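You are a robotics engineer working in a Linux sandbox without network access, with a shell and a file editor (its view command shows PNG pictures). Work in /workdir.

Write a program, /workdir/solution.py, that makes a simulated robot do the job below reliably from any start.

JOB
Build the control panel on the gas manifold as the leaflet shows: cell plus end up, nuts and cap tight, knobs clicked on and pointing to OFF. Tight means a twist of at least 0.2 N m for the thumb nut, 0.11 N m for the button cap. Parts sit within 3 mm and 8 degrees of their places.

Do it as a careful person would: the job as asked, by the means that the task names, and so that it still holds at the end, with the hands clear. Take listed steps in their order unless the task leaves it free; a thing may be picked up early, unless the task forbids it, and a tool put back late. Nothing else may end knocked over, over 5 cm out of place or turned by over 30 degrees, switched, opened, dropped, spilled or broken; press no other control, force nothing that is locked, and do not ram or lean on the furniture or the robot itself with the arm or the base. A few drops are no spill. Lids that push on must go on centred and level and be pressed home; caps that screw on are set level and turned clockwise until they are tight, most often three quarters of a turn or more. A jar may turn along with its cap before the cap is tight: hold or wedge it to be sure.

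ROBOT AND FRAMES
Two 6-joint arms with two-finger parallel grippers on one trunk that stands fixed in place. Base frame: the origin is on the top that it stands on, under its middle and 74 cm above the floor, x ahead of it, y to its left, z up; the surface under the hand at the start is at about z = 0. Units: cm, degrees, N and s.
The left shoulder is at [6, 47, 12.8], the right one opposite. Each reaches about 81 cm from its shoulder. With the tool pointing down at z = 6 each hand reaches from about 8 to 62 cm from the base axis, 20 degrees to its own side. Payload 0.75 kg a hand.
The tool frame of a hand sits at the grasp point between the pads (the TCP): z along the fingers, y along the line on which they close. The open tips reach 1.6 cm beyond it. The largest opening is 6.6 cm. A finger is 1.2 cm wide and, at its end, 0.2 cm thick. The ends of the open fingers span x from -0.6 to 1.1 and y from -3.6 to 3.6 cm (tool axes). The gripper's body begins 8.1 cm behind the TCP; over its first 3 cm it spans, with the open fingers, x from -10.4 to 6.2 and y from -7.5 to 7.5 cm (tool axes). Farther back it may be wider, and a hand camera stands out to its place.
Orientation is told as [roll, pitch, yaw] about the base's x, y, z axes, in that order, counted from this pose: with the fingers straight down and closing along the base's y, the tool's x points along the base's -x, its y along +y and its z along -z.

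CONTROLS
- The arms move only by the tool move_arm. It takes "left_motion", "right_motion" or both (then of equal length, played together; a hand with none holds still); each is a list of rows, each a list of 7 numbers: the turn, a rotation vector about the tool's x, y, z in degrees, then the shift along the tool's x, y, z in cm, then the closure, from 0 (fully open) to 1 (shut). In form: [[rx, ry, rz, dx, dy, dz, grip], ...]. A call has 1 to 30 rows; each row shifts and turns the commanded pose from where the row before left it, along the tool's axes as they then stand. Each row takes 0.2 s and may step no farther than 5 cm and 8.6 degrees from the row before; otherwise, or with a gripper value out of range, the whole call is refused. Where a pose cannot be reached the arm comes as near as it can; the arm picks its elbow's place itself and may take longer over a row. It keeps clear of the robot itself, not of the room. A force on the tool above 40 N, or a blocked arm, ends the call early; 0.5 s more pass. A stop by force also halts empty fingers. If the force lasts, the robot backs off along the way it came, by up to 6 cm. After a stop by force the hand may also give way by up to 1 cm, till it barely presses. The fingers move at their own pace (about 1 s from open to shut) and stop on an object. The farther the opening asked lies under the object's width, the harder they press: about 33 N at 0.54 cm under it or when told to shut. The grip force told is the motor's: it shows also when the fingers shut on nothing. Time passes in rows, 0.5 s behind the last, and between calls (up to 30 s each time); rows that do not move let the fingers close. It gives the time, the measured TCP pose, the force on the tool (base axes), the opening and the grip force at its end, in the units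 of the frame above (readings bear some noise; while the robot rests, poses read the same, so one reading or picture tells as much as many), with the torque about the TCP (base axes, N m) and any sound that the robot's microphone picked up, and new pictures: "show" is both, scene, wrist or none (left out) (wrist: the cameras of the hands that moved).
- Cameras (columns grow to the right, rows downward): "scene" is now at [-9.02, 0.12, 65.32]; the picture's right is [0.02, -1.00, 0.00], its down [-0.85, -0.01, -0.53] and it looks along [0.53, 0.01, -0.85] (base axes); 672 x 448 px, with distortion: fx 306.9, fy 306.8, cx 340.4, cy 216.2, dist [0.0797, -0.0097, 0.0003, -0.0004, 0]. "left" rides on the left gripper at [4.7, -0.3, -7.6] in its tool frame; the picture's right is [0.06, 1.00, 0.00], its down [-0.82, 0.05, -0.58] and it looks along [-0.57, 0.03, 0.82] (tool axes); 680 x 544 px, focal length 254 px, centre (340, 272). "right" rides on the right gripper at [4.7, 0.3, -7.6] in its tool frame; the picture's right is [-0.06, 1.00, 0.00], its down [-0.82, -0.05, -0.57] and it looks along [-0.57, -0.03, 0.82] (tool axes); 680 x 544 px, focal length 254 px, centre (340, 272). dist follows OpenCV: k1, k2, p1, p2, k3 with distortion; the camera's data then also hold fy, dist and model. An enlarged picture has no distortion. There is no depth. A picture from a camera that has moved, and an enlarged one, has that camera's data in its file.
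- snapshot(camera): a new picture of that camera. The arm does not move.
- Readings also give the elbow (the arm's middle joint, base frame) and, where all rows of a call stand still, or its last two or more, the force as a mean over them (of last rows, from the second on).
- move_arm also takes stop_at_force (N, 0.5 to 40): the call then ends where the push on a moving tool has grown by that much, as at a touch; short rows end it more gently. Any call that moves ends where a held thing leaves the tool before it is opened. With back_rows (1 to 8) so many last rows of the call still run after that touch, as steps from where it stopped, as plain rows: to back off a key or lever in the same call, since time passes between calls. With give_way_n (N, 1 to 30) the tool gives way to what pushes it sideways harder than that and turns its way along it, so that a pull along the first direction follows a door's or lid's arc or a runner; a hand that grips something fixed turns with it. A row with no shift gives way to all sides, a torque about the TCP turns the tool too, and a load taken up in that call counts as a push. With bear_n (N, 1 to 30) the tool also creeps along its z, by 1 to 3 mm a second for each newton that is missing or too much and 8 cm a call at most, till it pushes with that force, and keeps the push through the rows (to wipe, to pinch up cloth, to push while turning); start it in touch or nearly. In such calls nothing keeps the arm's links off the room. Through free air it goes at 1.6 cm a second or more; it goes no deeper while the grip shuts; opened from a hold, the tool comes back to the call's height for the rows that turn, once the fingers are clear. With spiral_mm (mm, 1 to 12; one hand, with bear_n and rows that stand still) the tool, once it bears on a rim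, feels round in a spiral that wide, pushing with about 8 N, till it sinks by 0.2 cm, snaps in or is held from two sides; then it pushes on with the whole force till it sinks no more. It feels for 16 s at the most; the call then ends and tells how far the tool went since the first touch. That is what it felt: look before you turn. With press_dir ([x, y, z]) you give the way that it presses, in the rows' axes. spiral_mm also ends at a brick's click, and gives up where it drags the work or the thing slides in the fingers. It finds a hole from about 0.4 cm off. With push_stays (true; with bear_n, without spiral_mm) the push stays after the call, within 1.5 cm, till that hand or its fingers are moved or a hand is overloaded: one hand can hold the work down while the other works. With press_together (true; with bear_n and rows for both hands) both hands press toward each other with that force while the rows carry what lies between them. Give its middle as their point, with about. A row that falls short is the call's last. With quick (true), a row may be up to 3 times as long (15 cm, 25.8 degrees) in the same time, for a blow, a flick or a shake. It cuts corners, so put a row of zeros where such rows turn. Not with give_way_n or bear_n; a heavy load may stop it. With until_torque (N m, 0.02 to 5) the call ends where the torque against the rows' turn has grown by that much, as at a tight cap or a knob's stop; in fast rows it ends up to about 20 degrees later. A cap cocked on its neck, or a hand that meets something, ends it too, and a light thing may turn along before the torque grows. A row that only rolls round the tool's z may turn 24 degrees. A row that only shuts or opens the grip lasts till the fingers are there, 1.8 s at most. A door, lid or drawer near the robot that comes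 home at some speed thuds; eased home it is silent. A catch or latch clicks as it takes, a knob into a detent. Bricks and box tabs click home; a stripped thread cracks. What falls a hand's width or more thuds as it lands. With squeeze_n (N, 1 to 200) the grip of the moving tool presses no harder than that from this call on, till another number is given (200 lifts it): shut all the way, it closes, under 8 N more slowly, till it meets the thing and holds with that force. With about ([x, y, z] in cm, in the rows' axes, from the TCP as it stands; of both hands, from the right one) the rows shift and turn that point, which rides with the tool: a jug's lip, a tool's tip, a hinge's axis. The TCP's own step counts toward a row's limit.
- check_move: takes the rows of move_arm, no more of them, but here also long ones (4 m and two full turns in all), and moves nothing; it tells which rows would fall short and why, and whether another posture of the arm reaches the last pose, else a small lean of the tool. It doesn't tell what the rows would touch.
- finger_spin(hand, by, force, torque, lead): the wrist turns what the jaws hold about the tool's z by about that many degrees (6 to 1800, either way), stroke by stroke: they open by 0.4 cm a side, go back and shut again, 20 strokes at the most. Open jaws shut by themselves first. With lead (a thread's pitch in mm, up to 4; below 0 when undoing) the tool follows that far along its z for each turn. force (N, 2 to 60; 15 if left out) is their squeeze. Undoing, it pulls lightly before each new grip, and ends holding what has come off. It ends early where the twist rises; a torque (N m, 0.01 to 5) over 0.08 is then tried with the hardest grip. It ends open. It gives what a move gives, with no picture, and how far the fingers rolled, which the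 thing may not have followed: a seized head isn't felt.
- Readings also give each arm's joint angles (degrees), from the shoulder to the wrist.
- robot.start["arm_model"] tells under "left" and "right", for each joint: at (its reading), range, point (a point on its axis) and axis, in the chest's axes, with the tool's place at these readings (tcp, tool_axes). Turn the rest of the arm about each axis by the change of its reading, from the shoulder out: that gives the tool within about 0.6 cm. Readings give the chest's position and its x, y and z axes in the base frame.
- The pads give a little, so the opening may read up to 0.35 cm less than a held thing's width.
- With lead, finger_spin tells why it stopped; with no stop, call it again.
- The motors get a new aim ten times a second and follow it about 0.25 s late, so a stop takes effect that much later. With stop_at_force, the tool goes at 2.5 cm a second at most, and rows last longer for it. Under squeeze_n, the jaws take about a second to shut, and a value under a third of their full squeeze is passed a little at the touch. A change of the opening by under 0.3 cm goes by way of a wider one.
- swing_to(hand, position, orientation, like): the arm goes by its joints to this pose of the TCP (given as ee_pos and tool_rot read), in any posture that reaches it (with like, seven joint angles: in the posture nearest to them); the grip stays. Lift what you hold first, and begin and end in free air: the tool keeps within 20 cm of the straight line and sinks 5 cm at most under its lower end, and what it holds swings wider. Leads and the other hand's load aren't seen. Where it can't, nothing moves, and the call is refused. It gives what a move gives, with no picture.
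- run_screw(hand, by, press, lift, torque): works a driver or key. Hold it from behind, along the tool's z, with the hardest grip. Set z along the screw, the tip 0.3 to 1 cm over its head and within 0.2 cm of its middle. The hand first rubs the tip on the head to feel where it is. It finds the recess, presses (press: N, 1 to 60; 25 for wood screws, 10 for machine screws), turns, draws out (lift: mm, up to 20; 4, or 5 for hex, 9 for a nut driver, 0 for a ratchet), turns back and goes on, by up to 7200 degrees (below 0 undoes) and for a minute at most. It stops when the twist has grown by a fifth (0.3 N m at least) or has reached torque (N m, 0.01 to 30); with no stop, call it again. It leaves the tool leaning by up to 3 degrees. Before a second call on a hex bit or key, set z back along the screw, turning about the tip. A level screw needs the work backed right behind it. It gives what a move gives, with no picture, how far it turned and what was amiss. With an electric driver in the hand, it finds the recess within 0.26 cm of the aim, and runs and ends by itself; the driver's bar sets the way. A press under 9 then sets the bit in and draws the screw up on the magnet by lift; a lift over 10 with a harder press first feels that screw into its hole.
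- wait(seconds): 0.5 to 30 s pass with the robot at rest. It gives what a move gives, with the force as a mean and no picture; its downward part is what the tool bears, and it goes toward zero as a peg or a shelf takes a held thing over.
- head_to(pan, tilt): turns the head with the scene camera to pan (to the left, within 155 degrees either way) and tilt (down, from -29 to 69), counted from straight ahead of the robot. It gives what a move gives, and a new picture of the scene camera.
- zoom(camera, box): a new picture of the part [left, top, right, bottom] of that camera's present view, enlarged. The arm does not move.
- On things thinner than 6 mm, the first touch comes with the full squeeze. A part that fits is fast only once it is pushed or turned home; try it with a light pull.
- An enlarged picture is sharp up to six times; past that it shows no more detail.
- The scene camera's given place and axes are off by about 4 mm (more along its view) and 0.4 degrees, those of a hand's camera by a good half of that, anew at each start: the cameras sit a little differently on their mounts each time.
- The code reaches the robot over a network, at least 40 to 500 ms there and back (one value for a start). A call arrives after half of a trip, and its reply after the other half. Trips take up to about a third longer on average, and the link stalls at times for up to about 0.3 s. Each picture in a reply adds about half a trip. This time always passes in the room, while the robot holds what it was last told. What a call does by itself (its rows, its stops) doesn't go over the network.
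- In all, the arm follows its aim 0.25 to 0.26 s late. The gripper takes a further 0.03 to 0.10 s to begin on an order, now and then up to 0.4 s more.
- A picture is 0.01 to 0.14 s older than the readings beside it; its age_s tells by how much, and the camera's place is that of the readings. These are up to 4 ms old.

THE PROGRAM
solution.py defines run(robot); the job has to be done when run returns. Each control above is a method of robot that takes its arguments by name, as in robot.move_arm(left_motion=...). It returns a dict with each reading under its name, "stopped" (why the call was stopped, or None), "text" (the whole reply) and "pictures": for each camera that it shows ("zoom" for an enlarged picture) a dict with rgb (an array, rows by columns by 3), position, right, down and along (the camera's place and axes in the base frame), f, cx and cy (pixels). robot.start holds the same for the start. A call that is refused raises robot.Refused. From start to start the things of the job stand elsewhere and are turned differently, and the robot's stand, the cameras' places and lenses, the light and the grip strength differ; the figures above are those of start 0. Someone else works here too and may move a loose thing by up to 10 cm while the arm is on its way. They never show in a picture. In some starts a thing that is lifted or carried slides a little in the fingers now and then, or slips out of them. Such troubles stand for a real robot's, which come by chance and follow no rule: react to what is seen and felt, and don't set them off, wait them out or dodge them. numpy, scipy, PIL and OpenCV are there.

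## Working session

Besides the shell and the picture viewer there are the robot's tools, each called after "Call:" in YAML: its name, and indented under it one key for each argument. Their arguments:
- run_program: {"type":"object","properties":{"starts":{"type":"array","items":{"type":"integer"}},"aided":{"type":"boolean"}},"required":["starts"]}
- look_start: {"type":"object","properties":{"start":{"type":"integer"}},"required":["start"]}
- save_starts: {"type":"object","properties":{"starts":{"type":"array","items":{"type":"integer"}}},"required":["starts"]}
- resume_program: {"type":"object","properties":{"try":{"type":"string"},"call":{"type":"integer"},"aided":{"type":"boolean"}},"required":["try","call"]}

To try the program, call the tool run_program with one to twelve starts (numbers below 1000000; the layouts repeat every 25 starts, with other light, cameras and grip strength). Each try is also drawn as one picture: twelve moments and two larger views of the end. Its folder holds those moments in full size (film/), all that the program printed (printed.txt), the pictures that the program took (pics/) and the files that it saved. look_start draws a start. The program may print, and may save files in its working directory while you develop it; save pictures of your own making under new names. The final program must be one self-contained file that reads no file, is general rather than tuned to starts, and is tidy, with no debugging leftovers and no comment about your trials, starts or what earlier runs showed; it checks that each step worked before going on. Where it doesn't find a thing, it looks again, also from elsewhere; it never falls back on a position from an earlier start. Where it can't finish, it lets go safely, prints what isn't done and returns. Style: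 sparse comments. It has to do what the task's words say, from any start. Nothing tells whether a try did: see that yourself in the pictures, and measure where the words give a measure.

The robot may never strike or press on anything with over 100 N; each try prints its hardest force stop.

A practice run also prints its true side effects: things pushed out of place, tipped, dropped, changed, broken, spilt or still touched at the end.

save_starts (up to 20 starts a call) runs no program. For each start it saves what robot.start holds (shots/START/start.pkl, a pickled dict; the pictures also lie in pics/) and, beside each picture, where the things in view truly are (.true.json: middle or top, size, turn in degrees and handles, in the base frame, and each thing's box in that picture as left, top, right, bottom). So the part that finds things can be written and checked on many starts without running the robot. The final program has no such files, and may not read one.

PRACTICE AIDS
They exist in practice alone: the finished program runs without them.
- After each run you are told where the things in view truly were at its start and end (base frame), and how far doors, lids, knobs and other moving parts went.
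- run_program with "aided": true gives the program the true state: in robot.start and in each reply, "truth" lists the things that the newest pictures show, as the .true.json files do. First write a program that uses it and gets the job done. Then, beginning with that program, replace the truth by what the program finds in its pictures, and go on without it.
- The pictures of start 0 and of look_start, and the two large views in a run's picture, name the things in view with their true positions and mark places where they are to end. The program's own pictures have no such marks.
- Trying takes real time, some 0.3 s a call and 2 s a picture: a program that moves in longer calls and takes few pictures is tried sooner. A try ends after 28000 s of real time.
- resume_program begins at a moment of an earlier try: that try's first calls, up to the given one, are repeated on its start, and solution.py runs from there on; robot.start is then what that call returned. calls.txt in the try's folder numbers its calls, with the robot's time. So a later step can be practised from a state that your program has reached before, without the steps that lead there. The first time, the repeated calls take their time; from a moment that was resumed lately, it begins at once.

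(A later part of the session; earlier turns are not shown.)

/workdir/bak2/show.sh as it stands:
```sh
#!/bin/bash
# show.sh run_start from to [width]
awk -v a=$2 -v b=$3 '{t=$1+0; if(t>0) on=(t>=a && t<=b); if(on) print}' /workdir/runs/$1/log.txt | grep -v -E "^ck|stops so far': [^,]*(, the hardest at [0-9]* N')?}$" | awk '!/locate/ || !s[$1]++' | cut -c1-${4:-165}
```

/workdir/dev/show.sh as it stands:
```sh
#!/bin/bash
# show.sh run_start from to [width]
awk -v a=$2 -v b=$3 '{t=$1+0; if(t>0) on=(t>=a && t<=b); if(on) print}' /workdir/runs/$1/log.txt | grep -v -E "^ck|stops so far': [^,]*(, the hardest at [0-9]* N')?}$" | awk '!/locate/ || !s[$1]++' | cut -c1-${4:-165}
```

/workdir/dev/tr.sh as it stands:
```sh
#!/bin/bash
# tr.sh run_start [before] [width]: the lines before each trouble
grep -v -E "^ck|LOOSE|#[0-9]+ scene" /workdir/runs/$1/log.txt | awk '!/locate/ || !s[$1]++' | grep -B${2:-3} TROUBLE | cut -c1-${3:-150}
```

```bash
cd /workdir/dev && cat ../runs/02[03]*/log.txt | grep -o "'heard': '[^']*'" | sort | uniq -c; ./tr.sh 023_start17 14 170 | head -70
```

```text
     18 'heard': 'pop'
     89 'heard': 'snap'
      1 'heard': 'thud'
```

```bash
cd /workdir/dev && for s in 1 6 7 9 12 13 14 15 16 17 18 19; do echo "== $s: $(grep -c PLAN ../runs/023_start$s/log.txt) legs, t=$(grep -E '^ *[0-9]+\.[0-9]' ../runs/023_start$s/log.txt | tail -1 | awk '{print $1}')"; grep TROUBLE ../runs/023_start$s/log.txt | cut -c1-140; done
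```

```text
== 1: 20 legs, t=1260.0
 945.6     TROUBLE the knob is not where it was
== 6: 25 legs, t=1707.1
1148.3     TROUBLE the knob is not in its place
1231.5     TROUBLE there is no free way
1245.3     TROUBLE setting down stopped in row 5 (left hand): the force on the tool passed its limit at 40 N (the readings are from after th
1291.5     TROUBLE the manifold does not look as it should
1416.5     TROUBLE the knob is not where it was
== 7: 27 legs, t=1585.8
1319.8     TROUBLE the cell does not go in
1413.3     TROUBLE right hand out of reach, approached as far as the arm can
1434.0     TROUBLE right hand out of reach, approached as far as the arm can
1454.6     TROUBLE right hand out of reach, approached as far as the arm can
1475.2     TROUBLE right hand out of reach, approached as far as the arm can
1495.5     TROUBLE right hand out of reach, approached as far as the arm can
1515.9     TROUBLE right hand out of reach, approached as far as the arm can
1536.3     TROUBLE right hand out of reach, approached as far as the arm can
1557.1     TROUBLE right hand out of reach, approached as far as the arm can
1577.6     TROUBLE right hand out of reach, approached as far as the arm can
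== 9: 26 legs, t=1626.6
 114.8     TROUBLE stopped in row 8 (right hand): the held thing left the tool; the commanded pose is now the measured one
 398.0     TROUBLE there is no free way
 447.8     TROUBLE there is no free way
 500.4     TROUBLE there is no free way
 554.6     TROUBLE there is no free way
 607.0     TROUBLE there is no free way
== 12: 26 legs, t=1822.9
 699.0     TROUBLE stopped in row 10 (left hand): the held thing left the tool; the commanded pose is now the measured one
 865.3     TROUBLE the dial ring did not stay where it was put
 937.3     TROUBLE the dial ring is not in its place
1126.7     TROUBLE the dial ring is not in its place
1228.3     TROUBLE the dial ring has slid in the hand
1549.5     TROUBLE the knob is not in its place
1571.2     TROUBLE the knob is not where it was
== 13: 25 legs, t=1605.8
 480.1     TROUBLE the thumb nut does not get tight
 678.6     TROUBLE the thumb nut is not where it was
1219.6     TROUBLE the knob is not where it was
== 14: 19 legs, t=1637.8
== 15: 22 legs, t=1388.6
== 16: 9 legs, t=578.8
 196.9     TROUBLE the grip missed the valve
 261.4     TROUBLE stopped in row 7 (right hand): the held thing left the tool; the commanded pose is now the measured one
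 414.5     TROUBLE stopped in row 9 (left hand): the held thing left the tool; the commanded pose is now the measured one
 449.6     TROUBLE the valve is not where it was
 565.4     TROUBLE no valve can be taken
 578.8     TROUBLE no valve can be taken
 578.8     TROUBLE no valve can be taken
 578.8     TROUBLE no valve can be taken
 578.8     TROUBLE no valve can be taken
 578.8     TROUBLE no valve can be taken
 578.8     TROUBLE no valve can be taken
 578.8     TROUBLE no valve can be taken
 578.8     TROUBLE no valve can be taken
 578.8     TROUBLE no valve can be taken
 578.8     TROUBLE no valve can be taken
== 17: 20 legs, t=1672.9
== 18: 25 legs, t=1862.1
1038.1     TROUBLE stopped in row 16 (left hand): the held thing left the tool; the commanded pose is now the measured one
1178.8     TROUBLE the dial ring is not in its place
1272.1     TROUBLE the dial ring is not where it was
1566.6     TROUBLE stopped in row 8 (left hand): the held thing left the tool; the commanded pose is now the measured one
== 19: 29 legs, t=1612.2
 150.9     TROUBLE stopped in row 8 (right hand): the held thing left the tool; the commanded pose is now the measured one
 184.3     TROUBLE stopped in row 4 (right hand): the force on the tool changed by as much as was asked; the commanded pose now lies on the 
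 509.6     TROUBLE stopped in row 4 (left hand): the force on the tool changed by as much as was asked; the commanded pose now lies on the r
 546.8     TROUBLE there is no free way
 550.1     TROUBLE setting down stopped in row 5 (right hand): the held thing left the tool; the commanded pose is now the measured one
 583.8     TROUBLE there is no free way
 631.3     TROUBLE there is no free way
 680.9     TROUBLE there is no free way
```

```bash
cd /workdir/dev && grep -n -E "hover|lowered|inserted|relaxed|call" ../runs/023_start17/log.txt | cut -c1-170 | awk '/knob/{k=1} k' | head -50; grep -E "PLAN" ../runs/023_start17/log.txt | cut -c1-130 | tail -8
```

```text
250:1199.4     inserted knob [ 0.06 -0.11 -0.02 -0.92 -1.33  0.02] ['snap']
252:1201.5     relaxed 0.0 [ 0.04 -0.08 -0.01  0.17  0.55 -0.29] [-0.2  0.9 -1.1]
264:1237.8     hover [ 0.14 -0.09 -0.   -0.02  0.06  0.02] [ 3.9 -5.1  1.5]
265:       call 688 move_arm {} {'heard': 'snap'}
266:1256.5     lowered [ 0.02 -0.05  0.04 -0.56 -0.88  0.23] [-0.7 -0.5 13.3] 12
267:1256.5     inserted knob [ 0.02 -0.05  0.04 -0.56 -0.88  0.23] ['snap']
269:1258.5     relaxed 0.09 [-0.06 -0.09  0.08 -2.31  1.2  -0.34] [ 3.1 -4.3  4.5]
281:1307.4     hover [ 0.26  0.1  -0.08  0.01 -0.3  -0.12] [-0.8 -0.9  0.3]
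282:       call 724 move_arm {} {'heard': 'snap'}
283:1326.0     lowered [-0.02 -0.02 -0.31  0.29 -0.71 -0.37] [-0.5 -0.3 15.3] 12
284:1326.0     inserted knob [-0.02 -0.02 -0.31  0.29 -0.71 -0.37] ['snap']
286:1328.0     relaxed -0.23 [-0.16 -0.02 -0.21  0.92  2.07 -1.13] [4.8 5.9 5.6]
298:1378.9     hover [ 0.05 -0.23  0.13  0.37  0.1   0.09] [ 5.3 -6.2  0.7]
299:1409.7     lowered [ 0.86 -1.36  1.2  -5.01 -4.22  0.05] [ 2.8 -5.  13.6] 16
301:       call 776 move_arm {'bear_n': 12, 'spiral_mm': 3} {'the left tool went since the first touch': [0.43, -0.36, -0.41]}
302:1427.6     lowered [ 1.25 -1.53  0.82  2.83 -3.21 -0.6 ] [ 6.8 -9.  13.5] 0
303:1438.3     lowered [ 1.24 -1.84  0.73  1.8  -4.33 -0.65] [ 1.  -3.4 19.5] 8
304:1438.3     inserted knob [ 1.24 -1.84  0.73  1.8  -4.33 -0.65] []
306:1440.5     relaxed 0.91 [ 1.04 -1.19  0.94 19.22  0.23 -4.54] [-0.5 -1.2  2.9]
310:1453.0     hover [-0.05 -0.04  0.05 -0.21  0.63 -0.94] [ 0.7 -0.5  0.9]
311:       call 803 move_arm {} {'heard': 'snap'}
312:1469.9     lowered [ 0.06 -0.29  0.   -0.92 -1.12  0.2 ] [-4.1  4.9 15.1] 12
313:1469.9     inserted knob [ 0.06 -0.29  0.   -0.92 -1.12  0.2 ] ['snap']
315:1472.0     relaxed 0.0 [ 0.03 -0.23  0.01  1.06  0.49 -1.49] [ 0.8 -0.6  0.1]
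327:1512.9     hover [ 0.23  0.22 -0.19  0.32 -0.53  0.29] [ 0.4 -0.9  1.4]
328:1539.5     lowered [-0.03 -0.08  0.92  0.15 -0.   -0.08] [0.3 0.7 1.4] 17
330:1539.5     inserted cell [ 0.04 -0.04  0.93  0.59 -0.97 -0.06] []
332:1542.2     relaxed 0.93 [-0.02 -0.06  0.71  0.36 -1.09  0.05] [5.6 4.2 0.2]
344:1582.6     hover [ 0.21  0.26 -0.06 -0.23  0.34  0.11] [0.9 0.5 0.8]
345:1601.0     lowered [ 0.01  0.03  0.21  0.81 -1.06  0.01] [ 1.   1.1 10.2] 11
347:1601.0     inserted button cap [-0.01  0.03  0.21  0.85  0.3   0.1 ] []
349:1603.7     relaxed 0.21 [-0.02  0.03  0.2   1.04 -0.07  0.27] [6.  6.1 3.5]
1034.9     PLAN dial ring left [51.92  7.35  0.6 ] 1.0 -> None cost 0.5 width 4.8 lean 8
1088.5     PLAN dial ring left [41.74 37.88  0.6 ] 1.0 -> None cost 1.6 width 4.8 lean 22
1152.5     PLAN knob left [32.86 12.22  1.3 ] 1.0 -> None cost 0.1 width 3.5 lean 0
1206.6     PLAN knob left [54.11 30.01  1.3 ] 1.0 -> None cost 0.1 width 3.5 lean 0
1271.1     PLAN knob right [26.49  3.43  1.3 ] 1.0 -> None cost 0.2 width 3.5 lean 0
1340.0     PLAN knob left [25.55 44.02  1.3 ] 1.0 -> None cost 0.5 width 3.5 lean 8
1484.5     PLAN cell right [31.87 -6.2   2.5 ] 1.0 -> None cost 0.1 width 1.42 lean 0
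1547.0     PLAN button cap right [ 42.49 -42.22   1.17] 1.0 -> None cost 0.5 width 3.15 lean 0
```

```bash
cd /workdir/dev && ./show.sh 023_start13 330 490 170 | grep -v -E "stroke|site|look" | head -50; ./show.sh 023_start12 860 1240 150 | grep -v -E "site|look|locate|LOOSE|scene" | head -70
```

```text
 334.1     grip [ 0.01  0.07 -0.12] 5.98 24.4 [1.  1.8 8.6]
 335.7 #043 hand 1.0 [-0.03 -0.01 -0.08 -0.03 -0.43  0.04] 5.98
 339.1 #044 hand 0.97 [ 0.01 -0.    0.    0.04  0.02 -0.01] 5.98
 344.9 #046 hand 0.96 [-0.01  0.    0.01  0.08  0.03  0.01] 5.98
 344.9     hover [-0.07  0.08  0.44  0.34 -0.11 -0.2 ] [ 1.7  0.6 -2. ]
 364.9     lowered [ 0.17  0.04 -0.05  0.66 -0.16  0.01] [ 1.5 -1.1 11.2] 13
 364.9 #047 hand 0.99 [ 0.02  0.    0.04  0.03  0.27 -0.03] 5.98
 364.9     inserted fascia [ 0.17  0.02 -0.09  0.39 -0.19  0.04] []
 364.9 #048 hand 1.0 [ 0.   -0.    0.    0.    0.01  0.  ] 5.98
 367.0     relaxed -0.09 [ 0.17  0.02 -0.07  0.48 -0.18  0.03] [-1.4 -0.6 -0.9]
 371.2 #050 fitted fascia 1.0 [ 0.03  0.04 -0.05  0.32  0.1   0.03]
 371.2     PLAN thumb nut right [ 59.45 -33.66   0.85] 1.0 -> (array([21.9, -0.1,  0. ]), np.float64(1.0)) cost 5.8 width 2.5 lean 23
 390.9     grip [-0.11 -0.05  0.07] 2.3 25.1 [ 1.9  1.1 -0.2]
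 392.5 #053 hand 0.99 [ 0.07  0.01  0.01 -0.06  1.87  0.21] 2.3
 401.1 #054 hand 0.99 [ 0.02 -0.   -0.   -0.01  0.09  0.04] 2.3
 407.6     lowered [-0.    0.1  -0.2   0.18 -0.21  0.07] [-0.1 -0.1  5.6] 4
 411.9     PLAN thumb nut right [21.88  0.04  0.73] 1.0 -> None cost 0.1 width 2.5 lean 0
 424.3     grip [-0.03  0.06 -0.16] 2.3 24.6 [-0.5 -0.8  4.1]
 425.8 #058 hand 1.0 [-0.01  0.    0.11  0.22  2.75 -0.07] 2.3
 431.9 #059 hand 1.0 [ 0.    0.   -0.01 -0.06 -0.31  0.02] 2.3
 436.6 #061 hand 0.99 [ 0.    0.    0.   -0.07  0.17  0.02] 2.3
 436.6     hover [-0.07  0.09  0.04  0.01  0.41  0.06] [1.1 0.9 2.7]
 442.9     lowered [-0.01  0.16  1.35  0.65 -0.16 -0.11] [-0.5 -0.6 10.5] 4
 442.9 #062 hand 1.0 [-0.    0.    0.   -0.13 -0.02  0.04] 2.3
       call 269 move_arm {'bear_n': 6, 'spiral_mm': 3} {'the right tool went since the first touch': [-0.85, 0.5, -0.46]}
 462.6     lowered [-0.93  0.82  0.87 -0.42 -0.35 -2.43] [ 0.  -0.7  6.1] 2
 462.6     inserted thumb nut [-0.93  0.82  0.87 -0.42 -0.35 -2.43] []
 462.6 #063 hand 1.0 [-0.02 -0.   -0.02 -0.02 -1.02  0.01] 2.3
 464.2     relaxed 0.89 [-1.21  0.9   0.92 -0.46  1.03 -2.31] [-0.2  0.3 -1.9]
 480.1     TROUBLE the thumb nut does not get tight
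   LOOSE [('nut', 48, -16, 1.9), ('knob', 53, 43, 1.8), ('cap', 43, -34, 1.8), ('knob', 54, 20, 1.8), ('knob', 43, 27, 1.8), ('knob', 33, 24, 1.8), ('cell', 50, -24, 1.7)
 861.4     lowered [ 0.03 -0.12  0.06 -0.47  0.05 -0.02] [0.1 0.4 6.5] 5
 865.3     TROUBLE the dial ring did not stay where it was put
 875.0     PLAN dial ring right [24.35 -9.37  0.6 ] 1.0 -> None cost 0.2 width 4.8 lean 0
 897.9     grip [ 0.04  0.06 -0.11] 4.64 20.8 [ 2.2  2.3 -0.3]
 899.4 #111 hand 0.91 [-0.02 -0.   -0.07  0.19 -0.27  0.  ] 4.64
 904.4 #112 hand 0.88 [ 0.   -0.   -0.01  0.22  0.01  0.  ] 4.64
 908.6 #114 hand 0.81 [-0.   -0.    0.01  0.14  0.06 -0.  ] 4.64
 908.6     hover [-0.25 -0.11 -0.03 -0.06  0.36 -0.11] [4.8 5.5 1.9]
 924.1     lowered [-0.07  0.01 -0.15 -0.36  0.35  0.03] [ 1.1  2.  10.5] 12
 924.1 #115 hand 0.82 [-0.    0.   -0.01 -0.06 -0.67 -0.01] 4.64
 924.1     inserted dial ring [-0.07  0.01 -0.14  0.16 -0.08  0.03] []
 924.1 #116 hand 0.83 [ 0.    0.   -0.   -0.01  0.03  0.  ] 4.64
 925.6     relaxed -0.14 [ 0.01  0.14  0.2   0.5  -0.26  0.02] [-2.3 -4.1 -0.9]
 929.8 #118 fitted dial ring 0.28 [ 0.12 -0.03  0.29 -0.43 -0.23 -0.  ]
 933.1 #120 fitted dial ring 0.25 [ 0.06 -0.02  0.53  0.22 -0.1  -0.  ]
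 937.3 #122 fitted dial ring 0.27 [ 0.07  0.14  0.4   0.06  0.57 -0.  ]
 937.3     TROUBLE the dial ring is not in its place
1023.1     PLAN dial ring left [35.25 -1.05  6.3 ] 1.0 -> None cost 0.2 width 4.8 lean 11
1042.8     grip [-0.14  0.1  -0.05] 4.67 20.9 [-0.4  0.4  0. ]
1044.2 #132 hand 0.92 [-0.09  0.01  0.02 -0.38 -0.01 -0.03] 4.67
1047.9 #133 hand 0.88 [-0.   -0.    0.01  0.13  0.01 -0.01] 4.67
1052.2 #135 hand 0.83 [ 0.    0.   -0.   -0.06  0.03  0.  ] 4.67
1052.2     hover [-0.01 -0.04 -0.19  0.17  0.12  0.06] [ 0.4 -1.   1.3]
1065.6     lowered [ 0.06 -0.04 -0.09  0.05  0.28  0.14] [ 0.3 -0.5  8.7] 13
1065.6 #136 hand 0.84 [-0.01 -0.    0.    0.01 -0.38 -0.01] 4.64
1065.6     inserted dial ring [ 0.06 -0.05 -0.09 -0.28  0.09  0.15] []
1065.6 #137 hand 0.84 [ 0.    0.   -0.   -0.03  0.04 -0.01] 4.64
1067.1     relaxed -0.09 [ 0.12 -0.    0.15 -0.09  0.04  0.09] [-2.3  3.8 -1.2]
1070.9 #139 fitted dial ring 0.82 [-0.   -0.06 -0.13 -0.22 -0.25  0.  ]
1070.9     PLAN dial ring left [23.65 34.35  0.6 ] 1.0 -> None cost 0.2 width 4.8 lean 0
1085.6     grip [ 0.02 -0.11 -0.1 ] 4.58 20.9 [0.1 0.2 4.4]
1087.0 #142 hand 0.92 [-0.04  0.01  0.    0.06 -0.13  0.  ] 4.58
1092.4 #143 hand 0.81 [ 0.   -0.   -0.   -0.01  0.1  -0.  ] 4.58
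1096.1 #145 hand 0.81 [ 0.    0.   -0.   -0.05  0.07  0.  ] 4.58
1096.1     hover [-0.11  0.1  -0.44  0.12  0.19  0.08] [ 1.4 -3.  -0.3]
1106.5     lowered [ 0.03 -0.05 -0.07  1.14  0.6   0.14] [ 0.5 -4.   7.9] 6
1106.5 #146 hand 0.86 [-0.02 -0.    0.01  0.1  -1.24  0.01] 4.58
1106.5     inserted dial ring [ 0.04 -0.06 -0.08  0.02  0.07  0.13] []
1106.5 #147 hand 0.86 [-0.    0.    0.   -0.01 -0.03 -0.01] 4.58
1108.0     relaxed -0.08 [ 0.14 -0.11  0.47 -0.3  -0.23  0.16] [ 0.6 -1.1  0.8]
1111.9 #149 fitted dial ring 0.46 [ 0.09 -0.11  0.55  0.59  0.82 -0.  ]
1122.3 #151 fitted dial ring 0.29 [ 0.02 -0.06 -0.02  0.17  0.45  0.  ]
1126.7 #153 fitted dial ring 0.32 [-0.1  -0.02  0.49  0.42 -0.29 -0.  ]
1126.7     TROUBLE the dial ring is not in its place
1198.3     PLAN dial ring right [35.27 -1.79  6.33] 1.0 -> None cost 0.2 width 4.8 lean 7
1226.8     grip [ 0.    0.24 -0.05] 4.7 20.9 [1.9 2.3 0.4]
1228.3 #163 hand 0.8 [ 0.06 -0.02 -0.33  4.84  5.82 -3.  ] 4.7
1228.3     TROUBLE the dial ring has slid in the hand
1237.7 #164 hand 0.92 [-0.   -0.01 -0.01  0.74 -0.07 -0.51] 4.7
```

```bash
cd /workdir/dev && for f in ../runs/02[03]_start*/log.txt; do grep -v -E "hand|site|^ck" $f | grep -B1 -A3 "spiral_mm" | grep -E "lowered|spiral|inserted" | cut -c1-150 | sed -e "s/move_arm {'bear_n': [0-9]*, 'spiral_mm': 3}//" -e "s/tool went since the first touch//" | awk -v f=$(basename $(dirname $f)) '{print f, $0}'; done | awk '!/inserted/{print} /inserted/{print $1,$2,$3,$4,$5}' | head -90
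```

```text
020_start0 1926.8     lowered [ 0.07  0.14  4.6   0.38 -0.21 -0.8 ] [1.  1.  7.2] 4
020_start0        call 1007  {'the right ': [-0.04, 0.0, -0.49]}
020_start0 1944.5     lowered [ 0.19  0.29  4.11  1.91 -2.02 -0.17] [-1.4 -0.5  7.3] 0
020_start0 1944.5 inserted cell [
020_start0 1967.2     lowered [ 0.05 -0.03  4.65  0.4   0.31 -2.11] [-0.3  0.1 10.9] 4
020_start11 1317.9     lowered [ 0.03  0.17  4.56  0.14  0.64 -0.04] [3.2 2.  8. ] 1
020_start11        call 826  {'the right ': [0.1, 0.21, -0.38], 'stops so far': '1, the harde
020_start11 1335.0     lowered [ 0.21  0.48  4.15  1.18 -0.58  0.98] [ 0.6  1.6 14.1] 0
020_start11 1335.0 inserted cell [
020_start3  439.0     lowered [ 0.08  0.07  1.33 -0.43 -0.45 -0.24] [ 1.4 -1.1  8.9] 3
020_start3        call 274  {'the right ': [-0.03, -0.03, 0.0]}
020_start3  457.1     lowered [ 0.04 -0.1   0.59 -0.28 -0.33 -0.09] [2.7 4.8 7.3] 0
020_start3 457.1 inserted thumb nut
020_start3  633.9     lowered [-0.01 -0.14  1.48  0.06 -0.35  0.08] [-2.7  1.6  9.5] 4
020_start3        call 379  {'the left ': [-0.09, 0.26, -0.05]}
020_start3  654.1     lowered [-0.03  0.03  1.48  0.18  0.61 -0.5 ] [-6.5  0.9  9.3] 3
020_start3 654.1 inserted thumb nut
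020_start3  670.5     lowered [-0.01 -0.06  1.5   0.31 -0.23  0.08] [-1.1  0.5  9.2] 5
020_start3 1028.1     lowered [ 0.24 -0.15  0.52 -0.72 -1.62 -0.05] [ 2.6 -5.3  6.5] 12
020_start3        call 627  {'the left ': [-0.45, 0.09, -0.51]}
020_start3 1045.3     lowered [-0.17 -0.08 -0.01 -2.09 -2.25  1.75] [-6.8 12.9  8. ] 0
020_start3 1045.3 inserted dial ring
020_start4  318.3     lowered [ 0.49 -0.08  0.86  0.51 -2.22  0.16] [-2.1  2.1 10.4] 14
020_start4        call 207  {'the right ': [-0.27, -0.81, 0.0]}
020_start4  330.6     lowered [ 0.46 -0.63  0.9   1.66 -2.84 -1.01] [-2.7 -3.4 10.1] 4
020_start4 330.6 inserted valve [
020_start4  355.0     lowered [ 0.14  0.11 -0.08  0.48 -0.61  0.12] [-6.  -5.6 12.5] 12
020_start4  606.6     lowered [-0.09 -0.14  1.4   0.04 -0.09  0.14] [-4.1  1.2 11.7] 5
020_start4        call 400  {'the left ': [-0.1, -0.01, -0.02]}
020_start4  625.9     lowered [-0.21 -0.06  0.66 -0.53 -1.57 -1.28] [14.3 -4.8  7.3] 2
020_start4 625.9 inserted thumb nut
020_start4 1211.2     lowered [ 0.06  0.06  4.53 -0.13  0.26 -0.04] [0.1 0.3 8.9] 4
020_start4        call 824  {'the right ': [0.16, 0.27, -0.3], 'stops so far': 1}
020_start4 1228.2     lowered [ 0.28  0.4   4.25  0.78 -0.29  0.74] [-5.1 -4.3  7.2] 0
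020_start4 1228.2 inserted cell [
020_start5  943.2     lowered [-0.05 -0.01  1.25 -0.27 -0.36 -0.03] [ 0.9 -3.4 13.7] 7
020_start5        call 609  {'the left ': [0.67, 0.55, -0.04]}
020_start5  966.3     lowered [ 0.72  0.2   1.23 -5.67  0.15 -1.72] [ 2.1 -4.  12.3] 6
020_start5  972.4     lowered [ 0.91  0.07  1.23 -6.96 -0.83 -1.97] [ 0.5 -1.6 20. ] 6
020_start5 972.4 inserted knob [
020_start5 1219.6     lowered [-0.07  0.34  4.61  0.68  0.54  0.69] [-0.5 -1.3  9.6] 5
020_start5        call 806  {'the right ': [0.1, 0.35, -0.11]}
020_start5 1236.7     lowered [-0.01  0.73  4.49  1.39  0.87 -1.33] [-1.7  0.6  9. ] 0
020_start5 1236.7 inserted cell [-0.01
020_start5 1253.6     lowered [ 0.18  0.16  4.6   0.45 -0.46 -0.32] [-1.3 -1.1 13.4] 4
020_start6  701.4     lowered [ 0.03 -0.07  0.75  0.15  0.24  0.13] [-4.3  4.5 18.3] 6
020_start6        call 304  {'the left ': [-0.15, -0.01, -0.03]}
020_start6  722.4     lowered [-0.02 -0.11 -0.02  0.69 -2.47  0.03] [ 5.4  6.6 14.2] 3
020_start6 722.4 inserted valve [-0.02
020_start7  463.0     lowered [ 0.09 -0.01  1.17  0.48 -0.05  0.05] [-1.2 -0.1  6.1] 4
020_start7        call 264  {'the right ': [0.02, 0.0, -0.11]}
020_start7  482.4     lowered [ 0.04 -0.06  0.35  0.09 -0.45 -3.05] [-7.6 -9.9 15.9] 1
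020_start7 482.4 inserted thumb nut
020_start7 1258.3     lowered [ 0.03 -0.58  0.9  -1.34 -0.54  0.44] [ 1.4 -4.  13.2] 6
020_start7        call 713  {'the left ': [0.4, -0.4, -0.23], 'stops so far': '1, the harde
020_start7 1278.3     lowered [ 0.42 -1.13  0.55 -1.66  0.07 -0.22] [-6.9  2.6 18. ] 1
020_start8 1114.2     lowered [ 0.07 -0.09  0.37 -0.31 -0.43  0.07] [ 1.9 -1.1 13.2] 8
020_start8        call 637  {'the left ': [-0.22, 0.1, 0.0]}
020_start8 1132.1     lowered [-0.15  0.01 -0.05 -0.59 -0.91 -0.21] [ 1.2  0.3 14.6] 0
020_start8 1132.1 inserted dial ring
020_start8 1387.7     lowered [ 0.06  0.06  4.56 -0.15 -0.31 -0.11] [-1.1 -1.  12.2] 6
020_start8        call 817  {'the right ': [-0.16, -0.19, -0.29]}
020_start8 1405.0     lowered [-0.06 -0.07  4.28  0.25 -0.79 -0.03] [ 4.9  2.6 10.3] 0
020_start8 1405.0 inserted cell [-0.06
020_start8 1424.9     lowered [ 0.26 -0.17  4.54 -0.07 -0.72 -0.19] [ 1.7  1.2 13. ] 5
020_start9  455.3     lowered [ 0.09  0.    1.29  0.21 -0.04 -0.18] [ 2.3 -1.1  9.5] 3
020_start9        call 288  {'the right ': [-0.05, -0.02, -0.03]}
020_start9  473.1     lowered [ 0.02 -0.08  0.54  0.97  0.15 -1.26] [-2.7  1.6 17.6] 0
020_start9 473.1 inserted thumb nut
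020_start9 1398.5     lowered [ 0.28  0.12  0.49  1.19 -1.01 -0.05] [ 1.3 -1.9  9.3] 7
020_start9        call 825  {'the left ': [-0.48, 0.01, -0.62]}
020_start9 1419.4     lowered [-0.17 -0.   -0.1  -4.21 -3.28 -0.42] [ 3.9 -7.3  8. ] 4
020_start9 1419.4 inserted dial ring
023_start1 1102.6     lowered [ 0.13 -0.22  4.32 -1.26 -0.72  0.21] [ 1.8 -2.9  8.4] 7
023_start1        call 757  {'the left ': [0.12, -0.17, -0.37]}
023_start1 1122.6     lowered [ 0.38 -0.78  4.01 -2.49 -1.03  0.34] [ 0.5 -1.1 10.6] 3
023_start1 1122.6 inserted cell [
023_start13  442.9     lowered [-0.01  0.16  1.35  0.65 -0.16 -0.11] [-0.5 -0.6 10.5] 4
023_start13        call 269  {'the right ': [-0.85, 0.5, -0.46]}
023_start13  462.6     lowered [-0.93  0.82  0.87 -0.42 -0.35 -2.43] [ 0.  -0.7  6.1] 2
023_start13 462.6 inserted thumb nut
023_start14 1426.1     lowered [ 0.12  0.18  4.48  0.13 -0.34  0.04] [ 1.4 -0.5  9.8] 3
023_start14        call 807  {'the right ': [-0.24, -0.22, -0.35]}
023_start14 1443.9     lowered [-0.13 -0.07  4.12 -0.96  0.3  -0.23] [0.4 0.3 8.9] 0
023_start14 1443.9 inserted cell [-0.13
023_start14 1465.2     lowered [ 0.1   0.1   4.5  -0.47  0.64  0.03] [-0.3  0.5 10.5] 4
023_start14        call 823  {'the right ': [0.2, -0.01, -0.31]}
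023_start14 1482.9     lowered [ 0.32  0.1   4.21 -0.85  0.98  0.5 ] [-1.5  0.5 11.5] 0
023_start14 1482.9 inserted cell [
023_start17 1409.7     lowered [ 0.86 -1.36  1.2  -5.01 -4.22  0.05] [ 2.8 -5.  13.6] 16
```

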